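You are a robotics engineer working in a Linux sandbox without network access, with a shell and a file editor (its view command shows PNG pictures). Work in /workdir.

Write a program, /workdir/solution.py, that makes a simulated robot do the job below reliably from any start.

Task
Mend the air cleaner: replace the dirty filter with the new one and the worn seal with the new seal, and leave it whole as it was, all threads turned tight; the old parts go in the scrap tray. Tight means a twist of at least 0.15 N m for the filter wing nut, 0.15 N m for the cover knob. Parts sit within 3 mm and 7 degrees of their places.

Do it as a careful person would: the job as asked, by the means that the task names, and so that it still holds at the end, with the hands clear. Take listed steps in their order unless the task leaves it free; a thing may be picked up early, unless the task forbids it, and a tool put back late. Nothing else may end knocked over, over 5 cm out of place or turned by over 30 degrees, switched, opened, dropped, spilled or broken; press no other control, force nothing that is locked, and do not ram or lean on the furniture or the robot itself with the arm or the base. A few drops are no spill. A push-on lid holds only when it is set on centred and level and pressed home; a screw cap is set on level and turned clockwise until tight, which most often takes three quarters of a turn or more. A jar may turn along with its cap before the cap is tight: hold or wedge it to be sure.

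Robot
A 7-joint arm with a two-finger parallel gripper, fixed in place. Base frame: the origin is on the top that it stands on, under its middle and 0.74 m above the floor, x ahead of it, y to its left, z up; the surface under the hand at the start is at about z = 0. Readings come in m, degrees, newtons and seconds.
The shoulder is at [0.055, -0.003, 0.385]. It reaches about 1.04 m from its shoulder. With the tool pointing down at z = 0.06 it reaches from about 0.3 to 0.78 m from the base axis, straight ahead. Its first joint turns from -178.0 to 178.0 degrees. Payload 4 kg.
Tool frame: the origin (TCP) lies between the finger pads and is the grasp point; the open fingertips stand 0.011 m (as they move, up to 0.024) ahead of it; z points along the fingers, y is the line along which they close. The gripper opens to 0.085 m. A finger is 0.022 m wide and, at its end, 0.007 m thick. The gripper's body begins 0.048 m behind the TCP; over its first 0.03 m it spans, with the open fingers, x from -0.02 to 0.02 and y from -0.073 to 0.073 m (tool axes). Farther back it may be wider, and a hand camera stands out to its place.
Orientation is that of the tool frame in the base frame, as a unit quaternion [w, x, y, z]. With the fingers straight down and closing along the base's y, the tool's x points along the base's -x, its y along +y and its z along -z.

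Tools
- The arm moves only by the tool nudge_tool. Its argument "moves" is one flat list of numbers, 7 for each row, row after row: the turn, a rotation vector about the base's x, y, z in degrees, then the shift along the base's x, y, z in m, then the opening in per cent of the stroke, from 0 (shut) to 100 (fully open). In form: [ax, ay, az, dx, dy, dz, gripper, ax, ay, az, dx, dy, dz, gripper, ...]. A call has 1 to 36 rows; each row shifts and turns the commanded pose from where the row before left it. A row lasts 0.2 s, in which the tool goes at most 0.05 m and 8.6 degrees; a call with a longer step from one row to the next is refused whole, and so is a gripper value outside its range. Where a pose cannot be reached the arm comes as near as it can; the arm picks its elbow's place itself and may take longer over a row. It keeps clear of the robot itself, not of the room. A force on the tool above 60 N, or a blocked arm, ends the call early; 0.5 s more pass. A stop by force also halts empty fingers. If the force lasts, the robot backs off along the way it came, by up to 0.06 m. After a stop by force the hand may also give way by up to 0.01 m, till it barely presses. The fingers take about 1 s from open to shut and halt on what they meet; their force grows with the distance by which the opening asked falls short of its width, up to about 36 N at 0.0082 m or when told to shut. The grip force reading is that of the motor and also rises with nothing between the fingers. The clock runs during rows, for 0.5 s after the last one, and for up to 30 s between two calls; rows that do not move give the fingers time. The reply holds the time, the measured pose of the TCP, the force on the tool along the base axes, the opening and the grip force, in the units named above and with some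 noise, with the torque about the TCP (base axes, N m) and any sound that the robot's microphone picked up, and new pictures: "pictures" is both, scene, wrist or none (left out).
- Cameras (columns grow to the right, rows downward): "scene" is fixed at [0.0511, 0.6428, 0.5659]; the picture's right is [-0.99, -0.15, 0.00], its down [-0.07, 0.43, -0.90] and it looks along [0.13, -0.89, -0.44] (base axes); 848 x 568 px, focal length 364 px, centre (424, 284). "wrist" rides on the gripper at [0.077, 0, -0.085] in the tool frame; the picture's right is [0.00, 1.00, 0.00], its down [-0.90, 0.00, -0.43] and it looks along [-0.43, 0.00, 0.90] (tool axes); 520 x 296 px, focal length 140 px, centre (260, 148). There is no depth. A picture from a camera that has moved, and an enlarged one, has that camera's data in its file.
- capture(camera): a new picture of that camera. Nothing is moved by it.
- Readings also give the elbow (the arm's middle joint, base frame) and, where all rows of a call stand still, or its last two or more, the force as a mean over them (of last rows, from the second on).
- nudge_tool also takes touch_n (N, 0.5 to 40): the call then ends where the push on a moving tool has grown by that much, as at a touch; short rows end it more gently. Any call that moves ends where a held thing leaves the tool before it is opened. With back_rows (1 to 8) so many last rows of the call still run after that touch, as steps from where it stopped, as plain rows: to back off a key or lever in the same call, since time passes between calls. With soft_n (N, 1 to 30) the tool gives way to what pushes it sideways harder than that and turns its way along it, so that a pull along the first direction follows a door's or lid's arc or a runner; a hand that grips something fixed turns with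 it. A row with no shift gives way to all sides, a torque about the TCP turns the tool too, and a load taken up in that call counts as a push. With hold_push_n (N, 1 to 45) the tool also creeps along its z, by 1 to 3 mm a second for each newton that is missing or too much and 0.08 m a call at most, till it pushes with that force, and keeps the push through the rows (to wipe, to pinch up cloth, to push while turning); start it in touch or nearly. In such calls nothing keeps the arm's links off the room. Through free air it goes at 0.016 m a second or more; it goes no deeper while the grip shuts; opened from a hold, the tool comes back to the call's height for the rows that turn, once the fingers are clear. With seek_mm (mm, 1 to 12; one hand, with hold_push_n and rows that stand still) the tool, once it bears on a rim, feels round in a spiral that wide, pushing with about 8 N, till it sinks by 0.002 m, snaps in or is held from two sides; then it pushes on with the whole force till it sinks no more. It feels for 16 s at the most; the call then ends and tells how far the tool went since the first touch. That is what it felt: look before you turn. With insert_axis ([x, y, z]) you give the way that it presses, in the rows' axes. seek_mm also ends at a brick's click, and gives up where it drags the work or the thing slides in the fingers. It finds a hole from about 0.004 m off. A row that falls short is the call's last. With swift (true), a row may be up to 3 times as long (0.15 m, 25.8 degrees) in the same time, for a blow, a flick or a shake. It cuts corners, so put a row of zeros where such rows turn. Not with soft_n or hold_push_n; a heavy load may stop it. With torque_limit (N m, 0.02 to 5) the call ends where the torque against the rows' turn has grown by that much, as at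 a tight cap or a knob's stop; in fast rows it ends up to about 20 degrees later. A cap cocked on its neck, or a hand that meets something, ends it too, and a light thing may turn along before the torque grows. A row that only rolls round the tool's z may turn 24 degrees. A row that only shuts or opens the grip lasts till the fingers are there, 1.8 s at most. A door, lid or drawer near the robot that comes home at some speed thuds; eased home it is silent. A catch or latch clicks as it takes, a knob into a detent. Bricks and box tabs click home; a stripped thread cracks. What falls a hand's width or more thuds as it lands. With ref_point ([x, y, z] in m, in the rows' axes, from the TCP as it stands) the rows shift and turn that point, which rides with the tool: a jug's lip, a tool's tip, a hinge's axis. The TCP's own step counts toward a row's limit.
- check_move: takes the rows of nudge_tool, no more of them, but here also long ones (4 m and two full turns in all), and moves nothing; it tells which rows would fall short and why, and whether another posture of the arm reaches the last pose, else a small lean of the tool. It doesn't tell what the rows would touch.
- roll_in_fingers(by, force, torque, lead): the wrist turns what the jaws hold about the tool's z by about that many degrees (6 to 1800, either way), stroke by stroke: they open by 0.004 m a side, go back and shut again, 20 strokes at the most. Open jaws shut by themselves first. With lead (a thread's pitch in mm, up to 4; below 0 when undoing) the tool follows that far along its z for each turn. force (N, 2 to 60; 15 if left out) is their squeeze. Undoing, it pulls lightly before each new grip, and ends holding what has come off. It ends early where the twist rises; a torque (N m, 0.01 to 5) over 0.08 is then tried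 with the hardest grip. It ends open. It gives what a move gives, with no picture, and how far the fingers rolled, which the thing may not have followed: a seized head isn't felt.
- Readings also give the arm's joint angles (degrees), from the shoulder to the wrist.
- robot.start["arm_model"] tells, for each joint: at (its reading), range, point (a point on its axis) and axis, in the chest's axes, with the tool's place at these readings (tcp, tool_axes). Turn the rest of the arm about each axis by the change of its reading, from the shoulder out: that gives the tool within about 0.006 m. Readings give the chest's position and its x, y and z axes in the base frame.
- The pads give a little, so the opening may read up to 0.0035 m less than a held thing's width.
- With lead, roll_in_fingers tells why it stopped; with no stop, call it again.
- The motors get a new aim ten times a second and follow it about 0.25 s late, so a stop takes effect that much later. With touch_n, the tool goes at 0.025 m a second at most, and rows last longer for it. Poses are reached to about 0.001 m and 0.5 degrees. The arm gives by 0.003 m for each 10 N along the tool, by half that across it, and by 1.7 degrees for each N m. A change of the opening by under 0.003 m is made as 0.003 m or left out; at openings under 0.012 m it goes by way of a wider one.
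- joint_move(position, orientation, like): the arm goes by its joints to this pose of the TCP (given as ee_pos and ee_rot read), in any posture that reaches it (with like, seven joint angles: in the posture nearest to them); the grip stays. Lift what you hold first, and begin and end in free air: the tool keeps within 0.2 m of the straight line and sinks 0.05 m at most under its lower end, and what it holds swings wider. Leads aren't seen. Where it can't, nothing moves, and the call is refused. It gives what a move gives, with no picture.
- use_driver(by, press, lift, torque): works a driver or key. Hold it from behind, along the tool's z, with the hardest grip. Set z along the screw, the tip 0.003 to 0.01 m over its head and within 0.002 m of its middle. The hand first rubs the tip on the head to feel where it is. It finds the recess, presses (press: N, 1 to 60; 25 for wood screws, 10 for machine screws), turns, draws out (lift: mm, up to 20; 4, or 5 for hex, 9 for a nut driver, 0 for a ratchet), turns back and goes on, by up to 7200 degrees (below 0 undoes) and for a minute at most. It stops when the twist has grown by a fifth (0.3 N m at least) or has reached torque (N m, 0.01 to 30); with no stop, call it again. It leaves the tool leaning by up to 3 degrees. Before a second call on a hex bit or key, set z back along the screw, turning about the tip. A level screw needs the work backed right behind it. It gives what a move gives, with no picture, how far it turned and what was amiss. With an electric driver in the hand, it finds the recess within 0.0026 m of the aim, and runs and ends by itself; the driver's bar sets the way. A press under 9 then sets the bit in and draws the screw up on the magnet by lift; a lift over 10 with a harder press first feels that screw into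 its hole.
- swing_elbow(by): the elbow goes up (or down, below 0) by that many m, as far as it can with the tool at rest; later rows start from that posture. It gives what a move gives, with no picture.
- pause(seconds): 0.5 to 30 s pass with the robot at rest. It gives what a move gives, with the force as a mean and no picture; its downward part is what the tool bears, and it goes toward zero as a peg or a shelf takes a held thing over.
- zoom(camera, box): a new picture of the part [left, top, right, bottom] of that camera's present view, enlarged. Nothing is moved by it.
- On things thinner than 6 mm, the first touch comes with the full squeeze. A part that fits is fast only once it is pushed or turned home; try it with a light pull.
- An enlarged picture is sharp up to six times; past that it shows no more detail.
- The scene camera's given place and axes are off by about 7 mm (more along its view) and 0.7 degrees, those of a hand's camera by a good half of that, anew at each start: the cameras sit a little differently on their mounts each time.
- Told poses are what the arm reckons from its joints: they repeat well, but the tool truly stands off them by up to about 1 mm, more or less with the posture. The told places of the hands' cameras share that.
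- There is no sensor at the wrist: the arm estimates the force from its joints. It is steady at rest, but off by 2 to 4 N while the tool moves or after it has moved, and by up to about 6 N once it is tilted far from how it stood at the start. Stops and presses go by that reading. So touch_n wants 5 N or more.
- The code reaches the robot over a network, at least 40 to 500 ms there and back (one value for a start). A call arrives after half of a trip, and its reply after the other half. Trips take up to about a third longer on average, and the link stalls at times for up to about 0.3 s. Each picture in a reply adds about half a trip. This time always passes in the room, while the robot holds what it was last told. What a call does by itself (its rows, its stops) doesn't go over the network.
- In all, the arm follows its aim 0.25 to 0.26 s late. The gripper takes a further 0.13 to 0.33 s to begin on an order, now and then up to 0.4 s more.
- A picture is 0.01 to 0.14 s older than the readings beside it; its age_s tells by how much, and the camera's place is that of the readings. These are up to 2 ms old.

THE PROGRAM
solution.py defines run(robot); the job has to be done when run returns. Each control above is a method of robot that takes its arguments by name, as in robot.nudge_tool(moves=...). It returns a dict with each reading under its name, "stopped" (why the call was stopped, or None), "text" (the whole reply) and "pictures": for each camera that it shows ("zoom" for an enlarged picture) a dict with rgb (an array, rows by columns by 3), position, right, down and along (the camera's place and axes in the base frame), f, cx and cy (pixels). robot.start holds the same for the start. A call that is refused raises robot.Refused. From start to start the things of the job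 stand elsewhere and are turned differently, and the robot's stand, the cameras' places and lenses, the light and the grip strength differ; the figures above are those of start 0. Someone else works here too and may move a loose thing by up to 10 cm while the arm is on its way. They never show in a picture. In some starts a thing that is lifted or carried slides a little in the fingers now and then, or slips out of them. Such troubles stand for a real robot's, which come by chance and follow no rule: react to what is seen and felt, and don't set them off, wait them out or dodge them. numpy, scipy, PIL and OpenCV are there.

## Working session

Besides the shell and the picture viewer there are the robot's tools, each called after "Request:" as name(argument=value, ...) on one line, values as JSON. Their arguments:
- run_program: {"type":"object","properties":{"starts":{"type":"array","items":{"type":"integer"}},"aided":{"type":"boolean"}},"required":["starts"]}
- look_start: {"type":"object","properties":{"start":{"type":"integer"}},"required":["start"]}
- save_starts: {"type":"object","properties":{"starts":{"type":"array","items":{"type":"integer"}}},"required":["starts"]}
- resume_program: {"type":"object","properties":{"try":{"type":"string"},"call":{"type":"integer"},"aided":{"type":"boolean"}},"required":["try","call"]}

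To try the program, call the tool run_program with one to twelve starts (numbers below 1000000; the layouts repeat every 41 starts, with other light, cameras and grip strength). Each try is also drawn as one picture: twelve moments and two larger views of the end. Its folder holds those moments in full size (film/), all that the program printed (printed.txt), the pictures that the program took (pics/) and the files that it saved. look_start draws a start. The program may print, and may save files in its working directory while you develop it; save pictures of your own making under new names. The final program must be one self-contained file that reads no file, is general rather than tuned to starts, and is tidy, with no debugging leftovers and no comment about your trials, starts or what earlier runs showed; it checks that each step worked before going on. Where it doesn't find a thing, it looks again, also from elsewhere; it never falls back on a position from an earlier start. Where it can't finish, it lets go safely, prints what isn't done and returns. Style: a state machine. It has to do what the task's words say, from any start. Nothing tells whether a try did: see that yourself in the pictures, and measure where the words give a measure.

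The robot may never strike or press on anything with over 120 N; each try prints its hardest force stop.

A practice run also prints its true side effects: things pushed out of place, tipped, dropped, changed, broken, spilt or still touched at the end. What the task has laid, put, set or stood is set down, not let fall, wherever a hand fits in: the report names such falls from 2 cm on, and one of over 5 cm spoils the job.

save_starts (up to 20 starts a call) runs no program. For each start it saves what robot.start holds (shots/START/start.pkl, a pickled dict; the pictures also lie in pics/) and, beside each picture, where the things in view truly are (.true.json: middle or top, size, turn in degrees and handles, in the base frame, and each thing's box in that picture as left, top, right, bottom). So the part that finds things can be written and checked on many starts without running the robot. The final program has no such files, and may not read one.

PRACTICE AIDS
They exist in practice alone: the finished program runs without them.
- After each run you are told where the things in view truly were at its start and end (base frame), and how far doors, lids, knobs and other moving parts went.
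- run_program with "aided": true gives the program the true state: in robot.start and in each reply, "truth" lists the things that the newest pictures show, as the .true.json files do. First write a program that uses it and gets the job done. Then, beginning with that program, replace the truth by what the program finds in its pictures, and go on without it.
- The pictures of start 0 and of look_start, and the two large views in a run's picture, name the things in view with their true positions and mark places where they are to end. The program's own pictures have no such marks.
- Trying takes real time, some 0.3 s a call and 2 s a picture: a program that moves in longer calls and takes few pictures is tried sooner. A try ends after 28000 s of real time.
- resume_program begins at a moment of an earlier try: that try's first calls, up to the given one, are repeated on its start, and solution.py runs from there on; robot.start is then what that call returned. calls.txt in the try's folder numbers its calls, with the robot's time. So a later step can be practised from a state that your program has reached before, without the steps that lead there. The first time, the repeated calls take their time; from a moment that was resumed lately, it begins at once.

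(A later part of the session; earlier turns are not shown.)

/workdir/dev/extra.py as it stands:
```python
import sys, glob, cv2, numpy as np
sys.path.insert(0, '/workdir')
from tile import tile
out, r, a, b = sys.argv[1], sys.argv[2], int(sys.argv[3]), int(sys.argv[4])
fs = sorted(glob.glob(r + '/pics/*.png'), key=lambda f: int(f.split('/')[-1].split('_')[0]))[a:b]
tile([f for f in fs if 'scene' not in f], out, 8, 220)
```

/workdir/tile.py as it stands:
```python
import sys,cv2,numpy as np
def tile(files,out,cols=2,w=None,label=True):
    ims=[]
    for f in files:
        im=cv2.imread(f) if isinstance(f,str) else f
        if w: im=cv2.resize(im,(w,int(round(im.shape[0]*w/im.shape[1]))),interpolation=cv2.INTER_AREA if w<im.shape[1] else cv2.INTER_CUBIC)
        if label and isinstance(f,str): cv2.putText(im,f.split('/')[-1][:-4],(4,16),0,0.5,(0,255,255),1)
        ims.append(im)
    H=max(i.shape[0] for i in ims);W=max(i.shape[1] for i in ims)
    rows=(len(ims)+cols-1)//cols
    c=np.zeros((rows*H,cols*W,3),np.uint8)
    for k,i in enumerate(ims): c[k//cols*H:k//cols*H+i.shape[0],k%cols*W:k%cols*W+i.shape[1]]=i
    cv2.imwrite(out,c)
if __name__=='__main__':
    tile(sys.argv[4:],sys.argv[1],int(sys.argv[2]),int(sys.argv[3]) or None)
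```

```bash
cd /workdir; python dev/inner.py view/a.jpg runs/076_start*; cat dev/inner.py; tail -n 12 runs/076_start369/calls.txt | cut -c1-260
```

```text
runs/076_start369 64 pictures
runs/076_start378 69 pictures
runs/076_start379 64 pictures
runs/076_start380 64 pictures
runs/076_start381 64 pictures
runs/076_start382 64 pictures
runs/076_start383 64 pictures
runs/076_start384 73 pictures
runs/076_start385 64 pictures
runs/076_start386 64 pictures
runs/076_start387 64 pictures
runs/076_start388 64 pictures
import sys, glob, cv2, json, numpy as np
sys.path.insert(0, '/workdir')
from tile import tile
out, runs = sys.argv[1], sys.argv[2:]
ims = []
for r in runs:
    fs = sorted(glob.glob(r + '/pics/*_zoom.png'), key=lambda f: int(f.split('/')[-1].split('_')[0]))
    green = nut = None
    for f in fs:
        im = cv2.imread(f).astype(float); h, w = im.shape[:2]
        c = im[h // 2 - h // 5:h // 2 + h // 5, w // 2 - h // 5:w // 2 + h // 5]
        b, g, rr = c[..., 0], c[..., 1], c[..., 2]
        if ((g > 1.3 * rr) & (g > 1.1 * b)).mean() > .2: green = f
        orange = (rr > 1.5 * g) & (g > 1.35 * b); yellow = (rr < 1.45 * g) & (g > 1.35 * b) & (rr > g * .95)
        if orange.mean() > .3 and yellow.mean() > .02: nut = f
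    for f in (green, nut, fs[-1]):
        im = cv2.imread(f); h, w = im.shape[:2]
        im = cv2.resize(im[:, (w - h) // 2:(w + h) // 2], (250, 250), interpolation=cv2.INTER_AREA)
        cv2.putText(im, r[-3:] + ' ' + f.split('/')[-1][:3], (3, 15), 0, .55, (0, 255, 255), 1, cv2.LINE_AA); ims.append(im)
    print(r, len(glob.glob(r + '/pics/*.png')), 'pictures')
tile(ims, out, 6)
561 1326.3 s nudge_tool
562 1328.2 s nudge_tool
563 1329.7 s nudge_tool
564 1331.2 s nudge_tool
565 1333.1 s nudge_tool
566 1334.9 s nudge_tool
567 1335.4 s check_move
568 1336.9 s nudge_tool
569 1340.3 s nudge_tool
570 1342.4 s swing_elbow
571 1342.9 s zoom
572 1346.4 s nudge_tool
```

View /workdir/view/a.jpg

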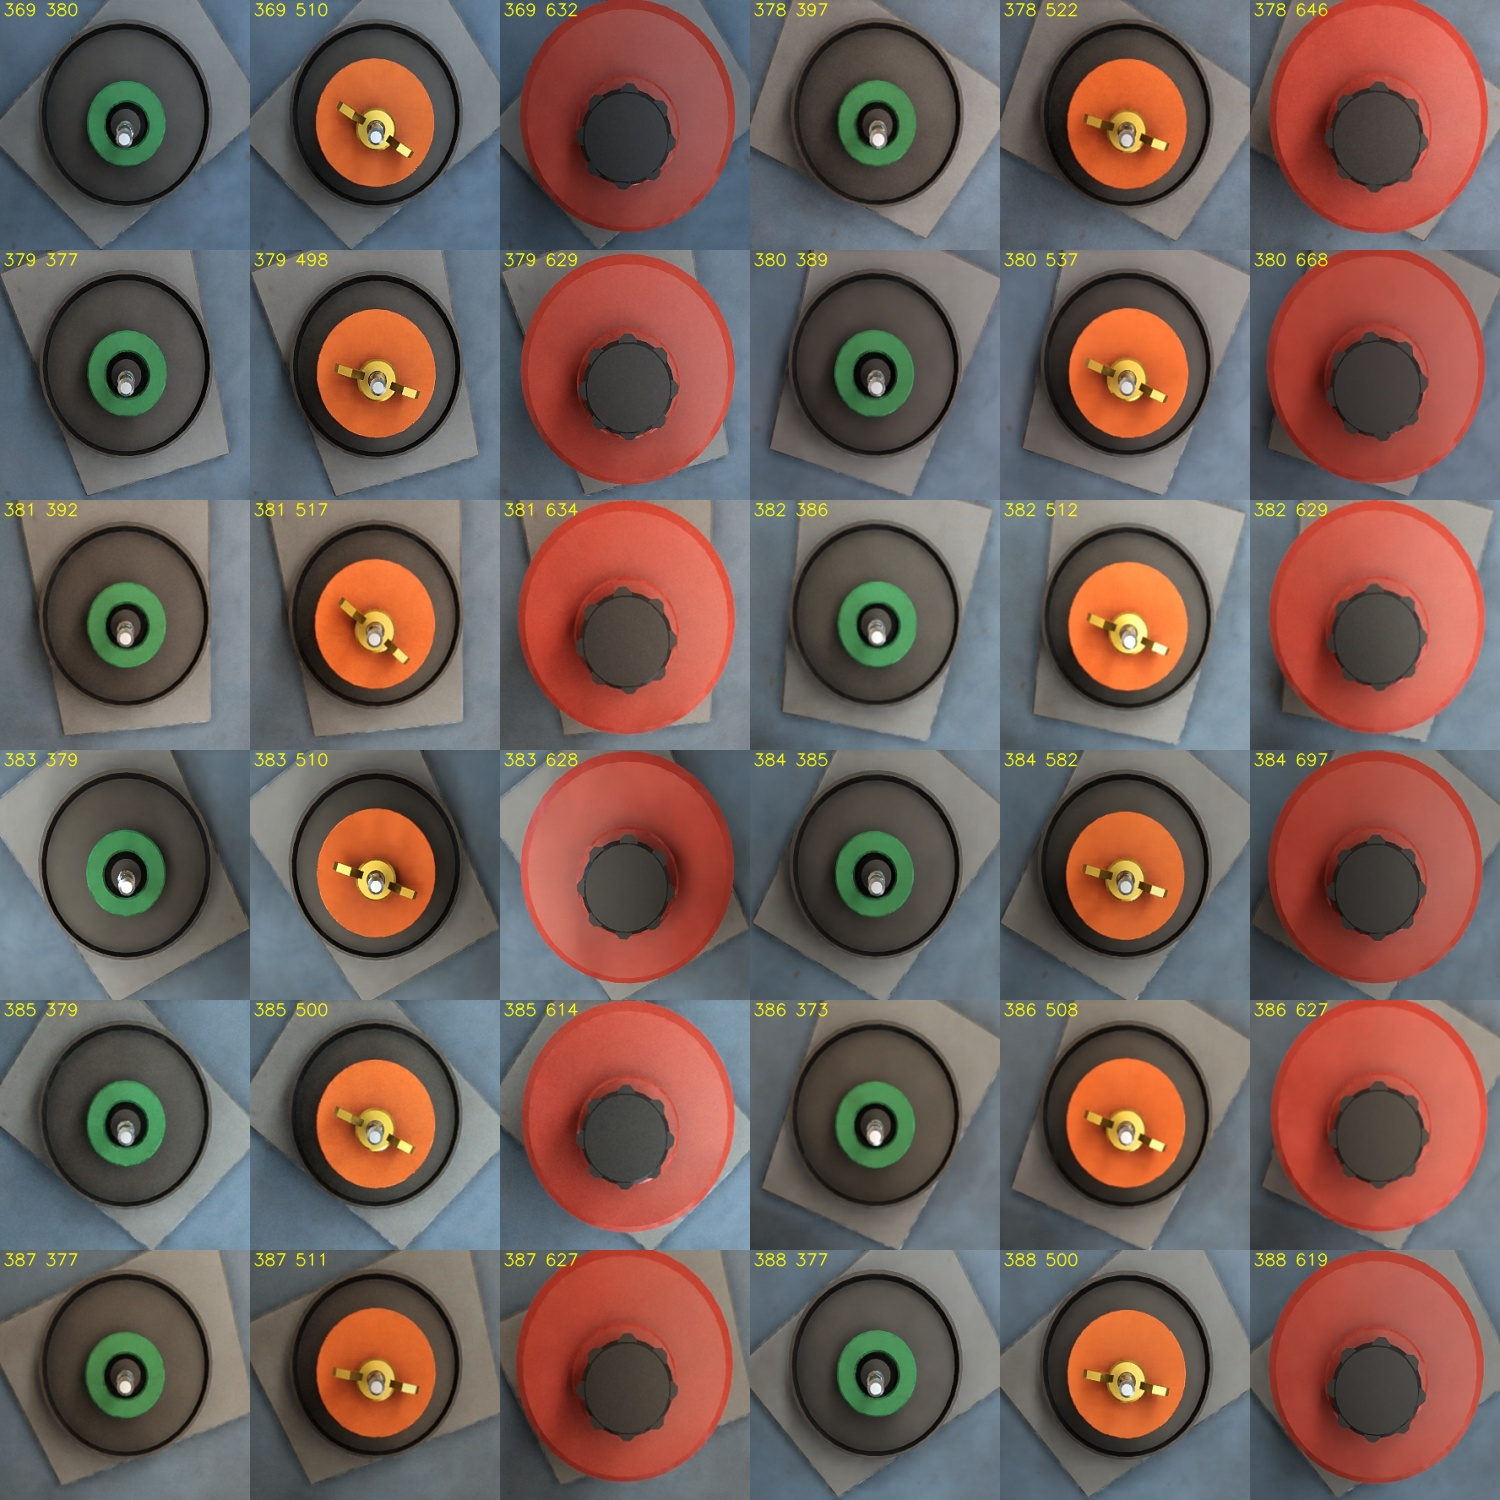

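```bash
cd /workdir; python dev/extra.py view/b.jpg runs/076_start378 14 90; python dev/extra.py view/c.jpg runs/076_start384 14 90; python - <<'E'
import cv2, numpy as np
a=cv2.imread('view/b.jpg'); b=cv2.imread('view/c.jpg'); print(a.shape,b.shape)
cv2.imwrite('view/b.jpg', np.vstack([a,np.full((10,a.shape[1],3),255,np.uint8),b]))
E
```

```text
(875, 1760, 3) (1000, 1760, 3)
```

View /workdir/view/b.jpg

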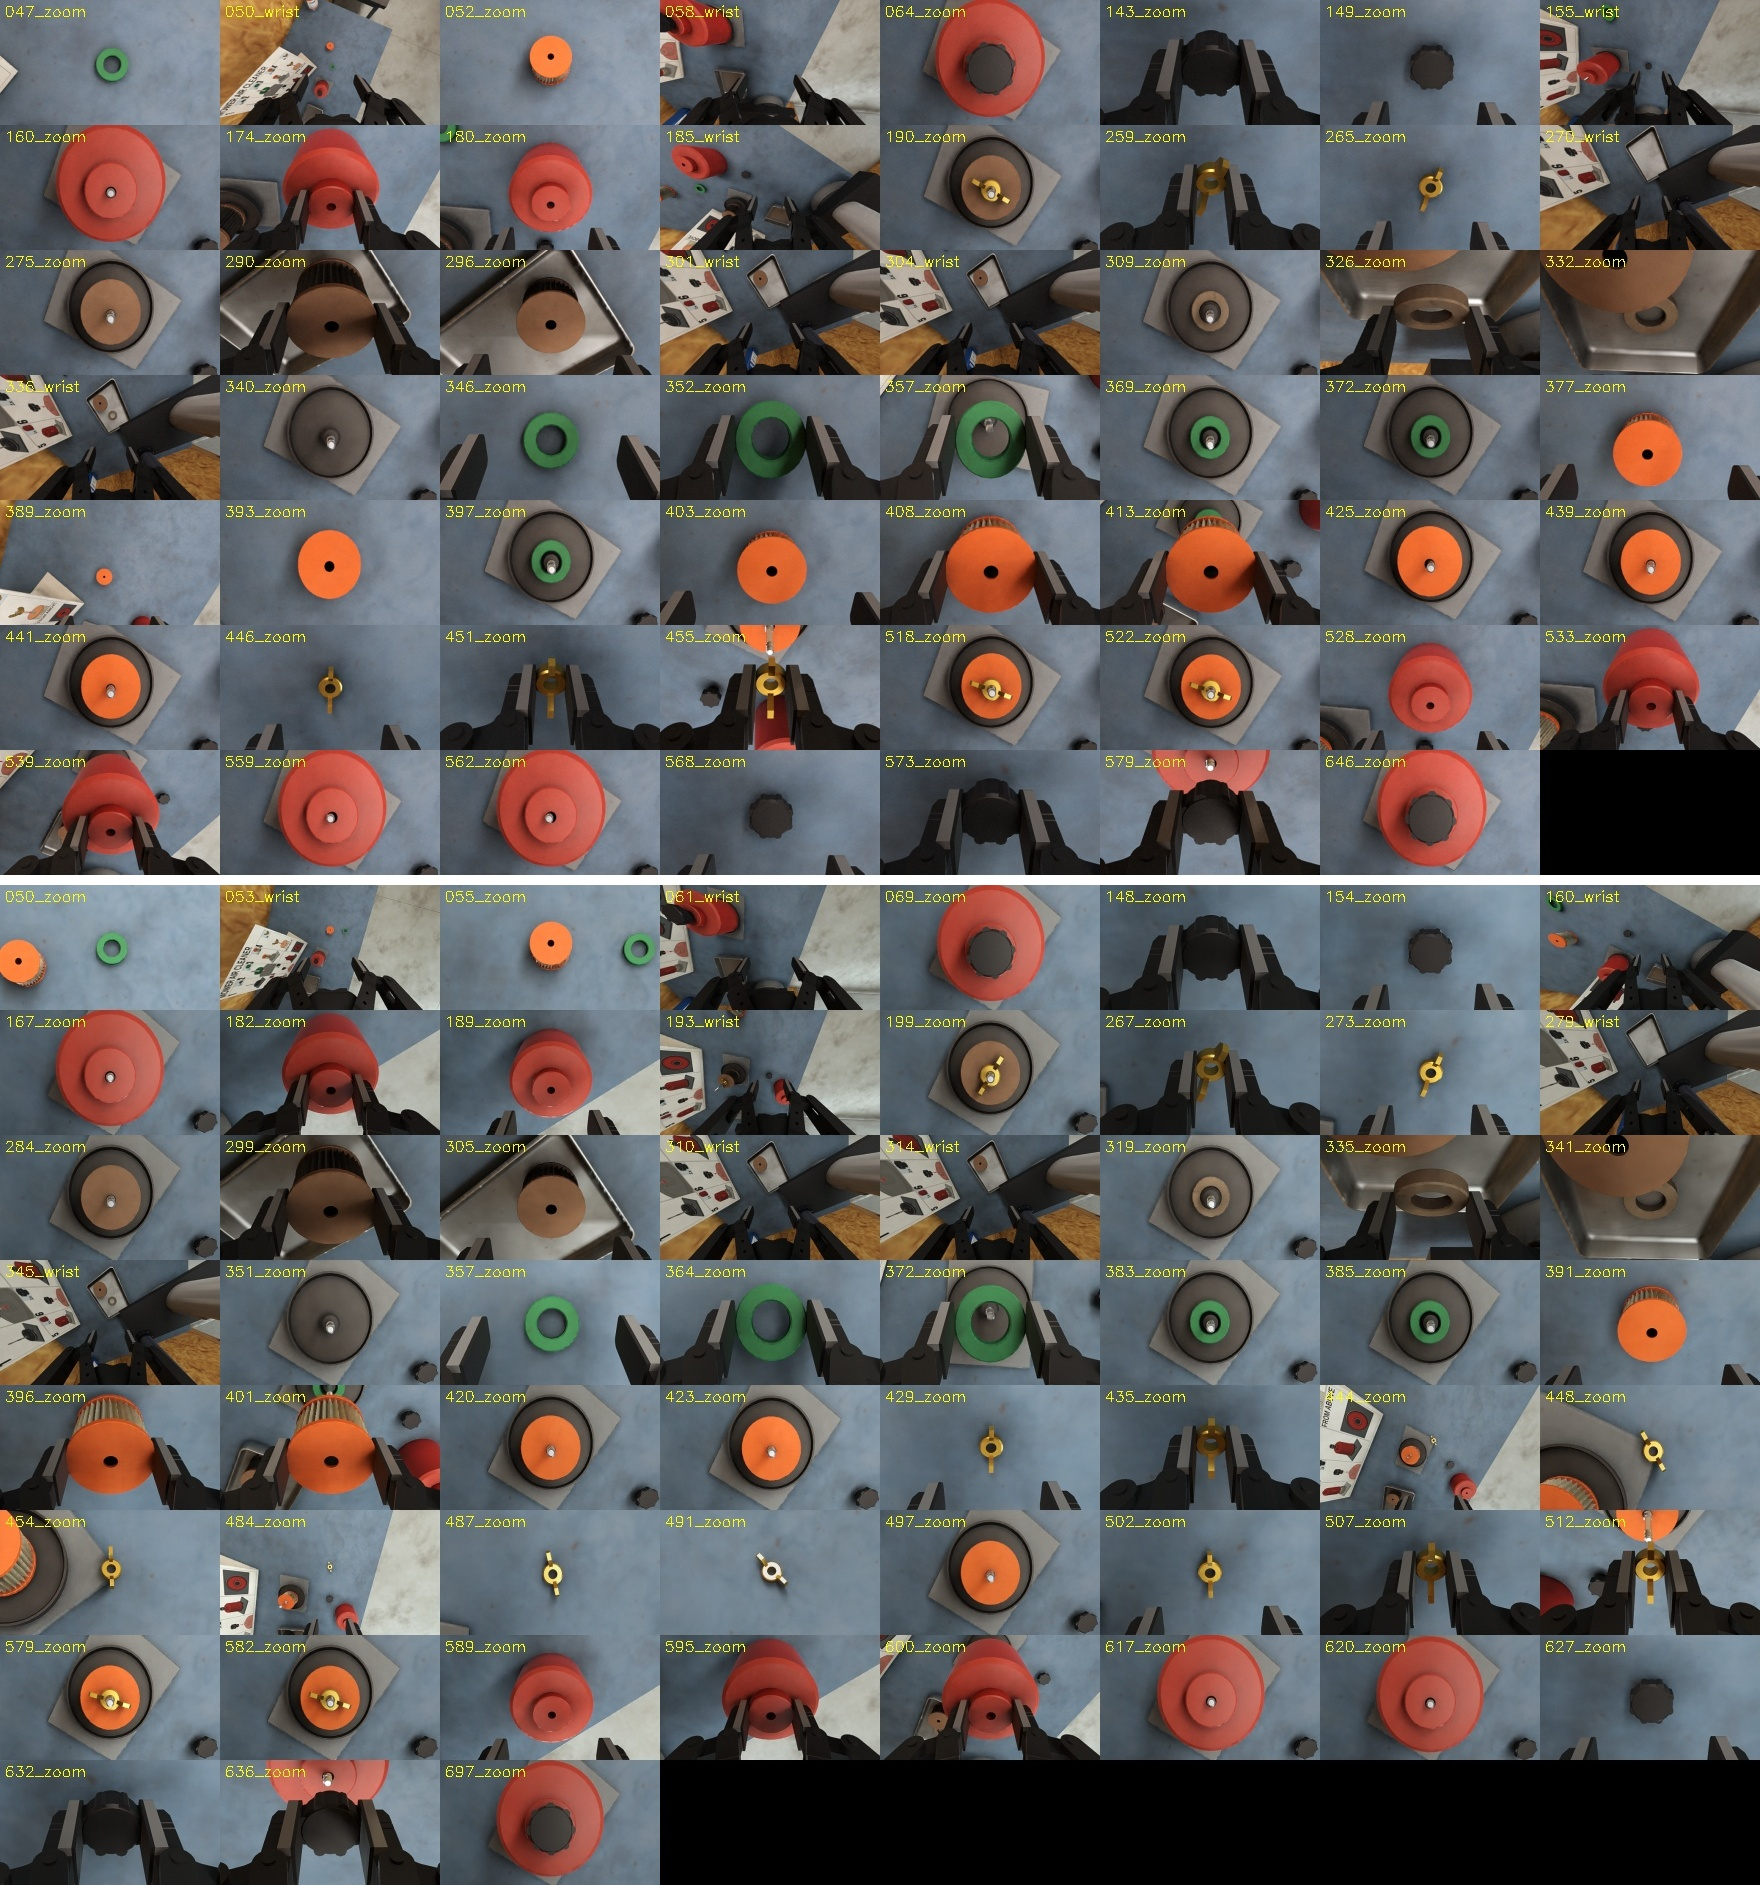

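Request:
run_program(starts=[389,390,391,392,393,394,395,396,397,398,399,400])

```text
start 389: the program ran to its end; ended at 1237 s after 606 calls; force stops 0; side effects: none; picture: runs/077_start389/film.png
truly, at the start (base frame, m): air cleaner base middle [0.402, -0.295, 0.069], turned -92.0 degrees; new seal middle [0.774, -0.412, 0.005], turned 120.0 degrees; new filter middle [0.87, -0.32, 0.024], turned -113.0 degrees; air cleaner cover middle [0.402, -0.295, 0.079], turned -92.0 degrees; cover knob middle [0.402, -0.295, 0.139], turned -92.0 degrees; scrap tray top [0.325, -0.014, 0.004], turned -45.0 degrees; air cleaner leaflet middle [0.689, 0.096, 0.133], turned -55.0 degrees; scrap tray middle [0.325, -0.014, 0.015], turned -45.0 degrees
truly, at the end (base frame, m): air cleaner base middle [0.401, -0.294, 0.069], turned -92.0 degrees; air cleaner cover middle [0.4, -0.293, 0.079], turned -94.0 degrees; cover knob middle [0.401, -0.294, 0.139], turned 35.0 degrees; dirty filter middle [0.369, -0.03, 0.028], turned -42.0 degrees; worn seal middle [0.287, 0.02, 0.009], turned -91.0 degrees; scrap tray top [0.325, -0.014, 0.004], turned -45.0 degrees; scrap tray middle [0.325, -0.014, 0.015], turned -45.0 degrees
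The air cleaner is mended.

start 390: the program ran to its end; ended at 1229 s after 590 calls; force stops 0; side effects: none; picture: runs/077_start390/film.png
truly, at the start (base frame, m): air cleaner base middle [0.51, -0.206, 0.069], turned 14.0 degrees; new seal middle [0.852, -0.313, 0.005], turned 166.0 degrees; new filter middle [0.614, -0.322, 0.024], turned 71.0 degrees; air cleaner cover middle [0.51, -0.206, 0.079], turned 14.0 degrees; cover knob middle [0.51, -0.206, 0.139], turned 14.0 degrees; scrap tray top [0.361, -0.05, 0.004], turned -45.0 degrees; air cleaner leaflet middle [0.671, 0.01, 0.133], turned -54.0 degrees; scrap tray middle [0.361, -0.05, 0.015], turned -45.0 degrees
truly, at the end (base frame, m): air cleaner base middle [0.51, -0.206, 0.069], turned 14.0 degrees; air cleaner cover middle [0.511, -0.206, 0.079], turned 13.0 degrees; cover knob middle [0.51, -0.206, 0.139], turned 162.0 degrees; dirty filter middle [0.407, -0.065, 0.028], turned 28.0 degrees; worn seal middle [0.324, -0.011, 0.009], turned 172.0 degrees; scrap tray top [0.361, -0.049, 0.004], turned -45.0 degrees; scrap tray middle [0.361, -0.049, 0.015], turned -45.0 degrees; air cleaner leaflet middle [0.671, 0.01, 0.133], turned -54.0 degrees
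The air cleaner is mended.

start 391: the program ran to its end; ended at 1135 s after 568 calls; force stops 0; side effects: none; picture: runs/077_start391/film.png
truly, at the start (base frame, m): air cleaner base middle [0.589, -0.191, 0.069], turned -40.0 degrees; new seal middle [0.748, -0.429, 0.005], turned 10.0 degrees; new filter middle [0.429, -0.279, 0.024], turned 99.0 degrees; air cleaner cover middle [0.589, -0.191, 0.079], turned -40.0 degrees; cover knob middle [0.589, -0.191, 0.139], turned -40.0 degrees; scrap tray top [0.361, -0.05, 0.004], turned -45.0 degrees; air cleaner leaflet middle [0.698, 0.008, 0.133], turned -52.0 degrees; scrap tray middle [0.361, -0.05, 0.015], turned -45.0 degrees
truly, at the end (base frame, m): air cleaner base middle [0.589, -0.19, 0.069], turned -40.0 degrees; air cleaner cover middle [0.589, -0.19, 0.079], turned -41.0 degrees; cover knob middle [0.589, -0.19, 0.139], turned 120.0 degrees; dirty filter middle [0.405, -0.065, 0.028], turned -31.0 degrees; worn seal middle [0.324, -0.012, 0.009], turned 112.0 degrees; scrap tray top [0.361, -0.049, 0.004], turned -45.0 degrees; air cleaner leaflet middle [0.698, 0.008, 0.133], turned -52.0 degrees; scrap tray middle [0.361, -0.049, 0.015], turned -45.0 degrees
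The air cleaner is mended.

start 392: the program ran to its end; ended at 1124 s after 554 calls; force stops 0; side effects: none; picture: runs/077_start392/film.png
truly, at the start (base frame, m): air cleaner base middle [0.186, -0.471, 0.069], turned -104.0 degrees; new seal middle [0.178, -0.676, 0.005], turned 39.0 degrees; new filter middle [0.002, -0.682, 0.024], turned 126.0 degrees; air cleaner cover middle [0.186, -0.471, 0.079], turned -104.0 degrees; cover knob middle [0.186, -0.471, 0.139], turned -104.0 degrees; scrap tray top [0.22, -0.19, 0.004], turned -90.0 degrees; scrap tray middle [0.22, -0.19, 0.015], turned -90.0 degrees; air cleaner leaflet middle [0.462, -0.585, 0.133], turned -91.0 degrees
truly, at the end (base frame, m): air cleaner base middle [0.186, -0.471, 0.069], turned -104.0 degrees; air cleaner cover middle [0.186, -0.471, 0.079], turned -104.0 degrees; cover knob middle [0.186, -0.471, 0.139], turned 17.0 degrees; dirty filter middle [0.24, -0.233, 0.028], turned -81.0 degrees; worn seal middle [0.22, -0.161, 0.009], turned -119.0 degrees; scrap tray middle [0.22, -0.19, 0.015], turned -90.0 degrees; air cleaner leaflet middle [0.462, -0.585, 0.133], turned -91.0 degrees
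The air cleaner is mended.

start 393: the program ran to its end; ended at 1216 s after 614 calls; force stops 0; side effects: none; picture: runs/077_start393/film.png
truly, at the start (base frame, m): air cleaner base middle [0.472, 0.413, 0.069], turned 10.0 degrees; new seal middle [0.476, 0.71, 0.005], turned -163.0 degrees; new filter middle [0.648, 0.592, 0.024], turned 145.0 degrees; air cleaner cover middle [0.472, 0.413, 0.079], turned 10.0 degrees; cover knob middle [0.472, 0.413, 0.139], turned 10.0 degrees; scrap tray top [0.191, 0.29, 0.004], turned 45.0 degrees
truly, at the end (base frame, m): air cleaner base middle [0.472, 0.413, 0.069], turned 9.0 degrees; air cleaner cover middle [0.472, 0.413, 0.079], turned 9.0 degrees; cover knob middle [0.472, 0.413, 0.139], turned 128.0 degrees; dirty filter middle [0.22, 0.321, 0.028], turned 43.0 degrees; worn seal middle [0.157, 0.253, 0.009], turned -41.0 degrees; scrap tray top [0.191, 0.29, 0.004], turned 45.0 degrees; scrap tray middle [0.191, 0.29, 0.015], turned 45.0 degrees
The air cleaner is mended.

start 394: the program ran to its end; ended at 1457 s after 641 calls; force stops 0; side effects: none; picture: runs/077_start394/film.png
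truly, at the start (base frame, m): air cleaner base middle [0.163, 0.548, 0.069], turned -87.0 degrees; new seal middle [0.194, 0.193, 0.005], turned -7.0 degrees; new filter middle [0.297, 0.427, 0.024], turned -178.0 degrees; air cleaner cover middle [0.163, 0.548, 0.079], turned -87.0 degrees; cover knob middle [0.163, 0.548, 0.139], turned -87.0 degrees; scrap tray top [0.22, 0.81, 0.004], turned -90.0 degrees; air cleaner leaflet middle [0.456, 0.599, 0.133], turned -94.0 degrees
truly, at the end (base frame, m): air cleaner base middle [0.162, 0.547, 0.069], turned -88.0 degrees; air cleaner cover middle [0.162, 0.547, 0.079], turned -91.0 degrees; cover knob middle [0.162, 0.547, 0.139], turned 38.0 degrees; dirty filter middle [0.22, 0.767, 0.028], turned -88.0 degrees; air cleaner leaflet middle [0.456, 0.599, 0.133], turned -94.0 degrees
The air cleaner is mended.

start 395: the program ran to its end; ended at 1120 s after 582 calls; force stops 0; side effects: none; picture: runs/077_start395/film.png
truly, at the start (base frame, m): air cleaner base middle [0.533, -0.116, 0.069], turned 152.0 degrees; new seal middle [0.221, -0.39, 0.005], turned -141.0 degrees; new filter middle [0.429, -0.283, 0.024], turned -54.0 degrees; air cleaner cover middle [0.533, -0.116, 0.079], turned 152.0 degrees; cover knob middle [0.533, -0.116, 0.139], turned 152.0 degrees; scrap tray top [0.81, -0.22, 0.004], turned 180.0 degrees
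truly, at the end (base frame, m): air cleaner base middle [0.533, -0.116, 0.069], turned 152.0 degrees; air cleaner cover middle [0.532, -0.116, 0.079], turned 152.0 degrees; cover knob middle [0.533, -0.116, 0.139], turned -53.0 degrees; dirty filter middle [0.768, -0.201, 0.028], turned 150.0 degrees; worn seal middle [0.864, -0.224, 0.009], turned 165.0 degrees
The air cleaner is mended.

start 396: the program ran to its end; ended at 1263 s after 615 calls; force stops 0; side effects: none; picture: runs/077_start396/film.png
truly, at the start (base frame, m): air cleaner base middle [0.529, -0.28, 0.069], turned -68.0 degrees; new seal middle [0.632, -0.565, 0.005], turned 131.0 degrees; new filter middle [0.633, -0.453, 0.024], turned 38.0 degrees; air cleaner cover middle [0.529, -0.28, 0.079], turned -68.0 degrees; cover knob middle [0.529, -0.28, 0.139], turned -68.0 degrees; scrap tray top [0.396, -0.085, 0.004], turned -45.0 degrees; scrap tray middle [0.396, -0.085, 0.015], turned -45.0 degrees; air cleaner leaflet middle [0.673, -0.089, 0.133], turned -47.0 degrees
truly, at the end (base frame, m): air cleaner base middle [0.529, -0.279, 0.069], turned -69.0 degrees; air cleaner cover middle [0.529, -0.28, 0.079], turned -67.0 degrees; cover knob middle [0.529, -0.279, 0.139], turned 33.0 degrees; dirty filter middle [0.428, -0.119, 0.028], turned -71.0 degrees; worn seal middle [0.378, -0.065, 0.009], turned -124.0 degrees; scrap tray top [0.396, -0.085, 0.004], turned -45.0 degrees; air cleaner leaflet middle [0.673, -0.089, 0.133], turned -47.0 degrees; scrap tray middle [0.396, -0.085, 0.015], turned -45.0 degrees
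The air cleaner is mended.

start 397: the program ran to its end; ended at 1164 s after 582 calls; force stops 0; side effects: none; picture: runs/077_start397/film.png
truly, at the start (base frame, m): air cleaner base middle [0.402, 0.075, 0.069], turned 14.0 degrees; new seal middle [0.465, 0.309, 0.005], turned -147.0 degrees; new filter middle [0.711, 0.336, 0.024], turned -44.0 degrees; air cleaner cover middle [0.402, 0.075, 0.079], turned 14.0 degrees; cover knob middle [0.402, 0.075, 0.139], turned 14.0 degrees; scrap tray top [0.19, 0.22, 0.004], turned 0.0 degrees
truly, at the end (base frame, m): air cleaner base middle [0.401, 0.078, 0.069], turned 13.0 degrees; air cleaner cover middle [0.401, 0.077, 0.079], turned 14.0 degrees; cover knob middle [0.401, 0.078, 0.139], turned 155.0 degrees; dirty filter middle [0.237, 0.24, 0.028], turned 54.0 degrees; worn seal middle [0.166, 0.22, 0.009], turned -115.0 degrees; scrap tray top [0.19, 0.22, 0.004], turned 0.0 degrees; scrap tray middle [0.19, 0.22, 0.015], turned 0.0 degrees
The air cleaner is mended.

start 398: the program ran to its end; ended at 1322 s after 608 calls; force stops 0; side effects: none; picture: runs/077_start398/film.png
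truly, at the start (base frame, m): air cleaner base middle [0.661, 0.048, 0.069], turned 158.0 degrees; new seal middle [0.518, -0.124, 0.005], turned -124.0 degrees; new filter middle [0.402, -0.193, 0.024], turned 46.0 degrees; air cleaner cover middle [0.661, 0.048, 0.079], turned 158.0 degrees; cover knob middle [0.661, 0.048, 0.139], turned 158.0 degrees; scrap tray top [0.86, -0.17, 0.004], turned 180.0 degrees
truly, at the end (base frame, m): air cleaner base middle [0.66, 0.048, 0.069], turned 158.0 degrees; air cleaner cover middle [0.66, 0.049, 0.079], turned 154.0 degrees; cover knob middle [0.66, 0.048, 0.139], turned -94.0 degrees; dirty filter middle [0.814, -0.154, 0.028], turned 142.0 degrees; worn seal middle [0.889, -0.174, 0.009], turned 156.0 degrees; scrap tray top [0.86, -0.17, 0.004], turned 180.0 degrees
The air cleaner is mended.

start 399: the program ran to its end; ended at 1096 s after 559 calls; force stops 0; side effects: none; picture: runs/077_start399/film.png
truly, at the start (base frame, m): air cleaner base middle [0.324, 0.188, 0.069], turned -105.0 degrees; new seal middle [0.314, -0.068, 0.005], turned -76.0 degrees; new filter middle [0.241, -0.252, 0.024], turned 50.0 degrees; air cleaner cover middle [0.324, 0.188, 0.079], turned -105.0 degrees; cover knob middle [0.324, 0.188, 0.139], turned -105.0 degrees; scrap tray top [0.587, 0.276, 0.004], turned -135.0 degrees; air cleaner leaflet middle [0.691, -0.024, 0.133], turned -154.0 degrees; scrap tray middle [0.587, 0.276, 0.015], turned -135.0 degrees
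truly, at the end (base frame, m): air cleaner base middle [0.323, 0.188, 0.069], turned -106.0 degrees; air cleaner cover middle [0.323, 0.187, 0.079], turned -108.0 degrees; cover knob middle [0.323, 0.188, 0.139], turned 30.0 degrees; dirty filter middle [0.554, 0.244, 0.028], turned -129.0 degrees; worn seal middle [0.623, 0.312, 0.009], turned -172.0 degrees
The air cleaner is mended.

start 400: the program ran to its end; ended at 1362 s after 569 calls; force stops 0; side effects: none; picture: runs/077_start400/film.png
truly, at the start (base frame, m): air cleaner base middle [0.109, 0.602, 0.069], turned -178.0 degrees; new seal middle [0.167, 0.252, 0.005], turned 44.0 degrees; new filter middle [0.301, 0.367, 0.024], turned -130.0 degrees; air cleaner cover middle [0.109, 0.602, 0.079], turned -178.0 degrees; cover knob middle [0.109, 0.602, 0.139], turned -178.0 degrees; scrap tray top [0.22, 0.81, 0.004], turned -90.0 degrees
truly, at the end (base frame, m): air cleaner base middle [0.109, 0.601, 0.069], turned -178.0 degrees; air cleaner cover middle [0.109, 0.6, 0.079], turned -177.0 degrees; cover knob middle [0.109, 0.601, 0.139], turned -46.0 degrees; dirty filter middle [0.219, 0.766, 0.028], turned 175.0 degrees; scrap tray middle [0.22, 0.81, 0.015], turned -90.0 degrees
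The air cleaner is mended.
```

```bash
cd /workdir; python dev/inner.py view/a.jpg runs/077_start*; python dev/extra.py view/b.jpg runs/077_start394 14 90; python dev/extra.py view/c.jpg runs/077_start400 14 90; python - <<'E'
import cv2, numpy as np
a=cv2.imread('view/b.jpg'); b=cv2.imread('view/c.jpg'); print(a.shape,b.shape)
cv2.imwrite('view/b.jpg', np.vstack([a,np.full((10,a.shape[1],3),255,np.uint8),b]))
E
```

```text
runs/077_start389 64 pictures
runs/077_start390 68 pictures
runs/077_start391 64 pictures
runs/077_start392 64 pictures
runs/077_start393 64 pictures
runs/077_start394 70 pictures
runs/077_start395 64 pictures
runs/077_start396 69 pictures
runs/077_start397 64 pictures
runs/077_start398 68 pictures
runs/077_start399 64 pictures
runs/077_start400 64 pictures
(875, 1760, 3) (875, 1760, 3)
```

View /workdir/view/a.jpg

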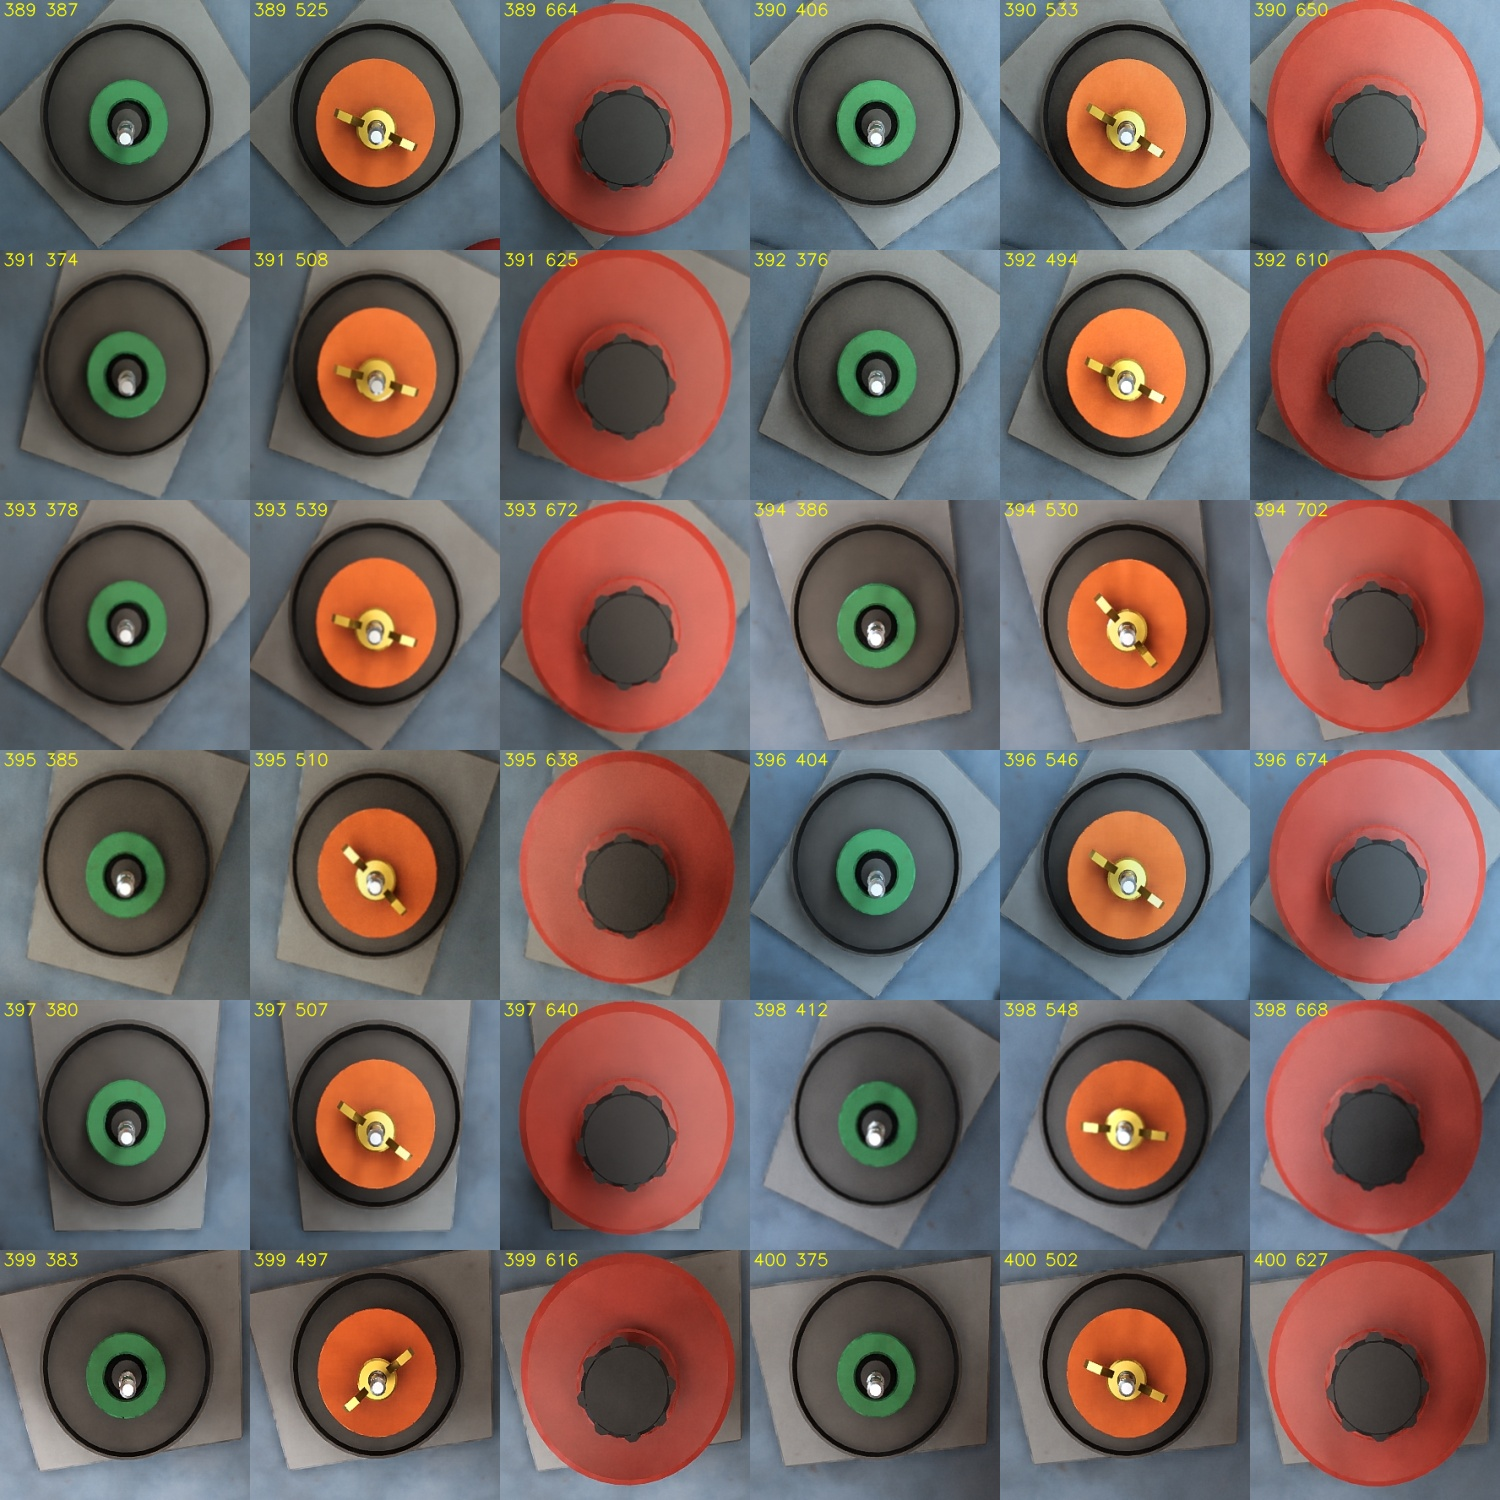

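View /workdir/view/b.jpg

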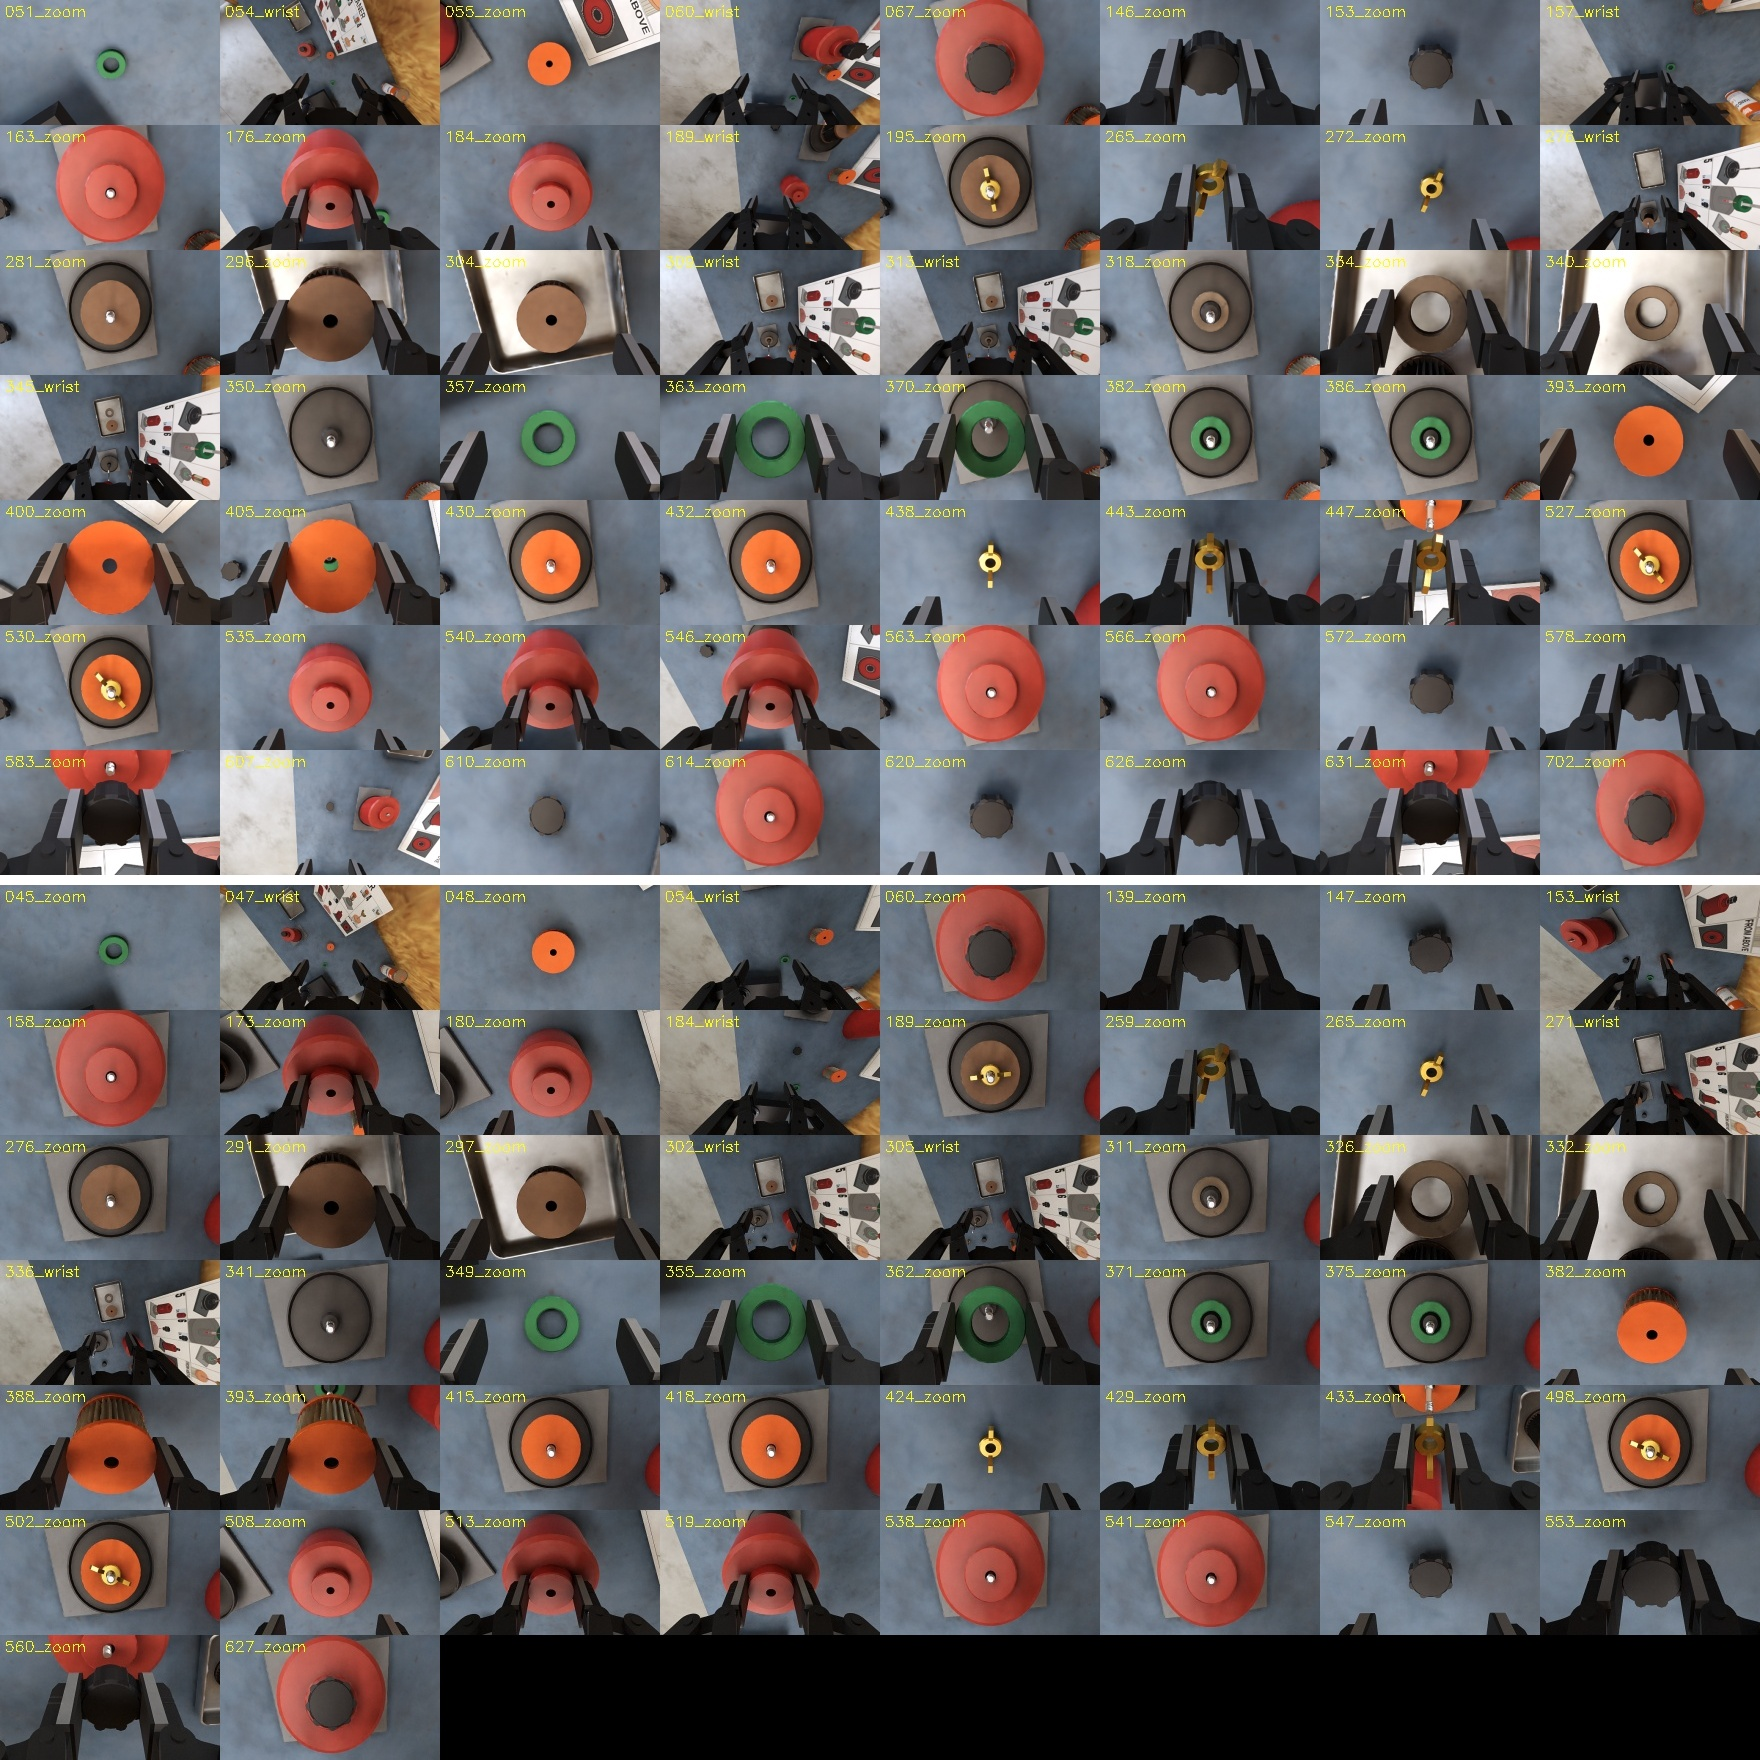

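```bash
cd /workdir; cat > dev/extra3.py <<'E'
import sys, glob, cv2, numpy as np
out, runs = sys.argv[1], sys.argv[2:]
rows = []
for r in runs:
    fs = sorted(glob.glob(r + '/pics/*.png'), key=lambda f: int(f.split('/')[-1].split('_')[0]))[14:]
    ims = []
    for f in fs:
        im = cv2.imread(f); h, w = im.shape[:2]
        if 'zoom' in f: im = im[:, (w - h) // 2 - h // 8:(w + h) // 2 + h // 8]
        im = cv2.resize(im, (125, 100), interpolation=cv2.INTER_AREA)
        cv2.putText(im, f.split('/')[-1][:3], (2, 11), 0, .4, (0, 255, 255), 1, cv2.LINE_AA); ims.append(im)
    tag = np.zeros((100, 125, 3), np.uint8); cv2.putText(tag, r[-3:], (20, 60), 0, 1.2, (255, 255, 255), 2); ims.insert(0, tag)
    ims += [tag * 0] * (-len(ims) % 15)
    rows += [np.hstack(ims[i:i + 15]) for i in range(0, len(ims), 15)]
cv2.imwrite(out, np.vstack(rows))
E
python dev/extra3.py view/b.jpg runs/077_start390 runs/077_start396 runs/077_start398
```

```text
(no output)
```

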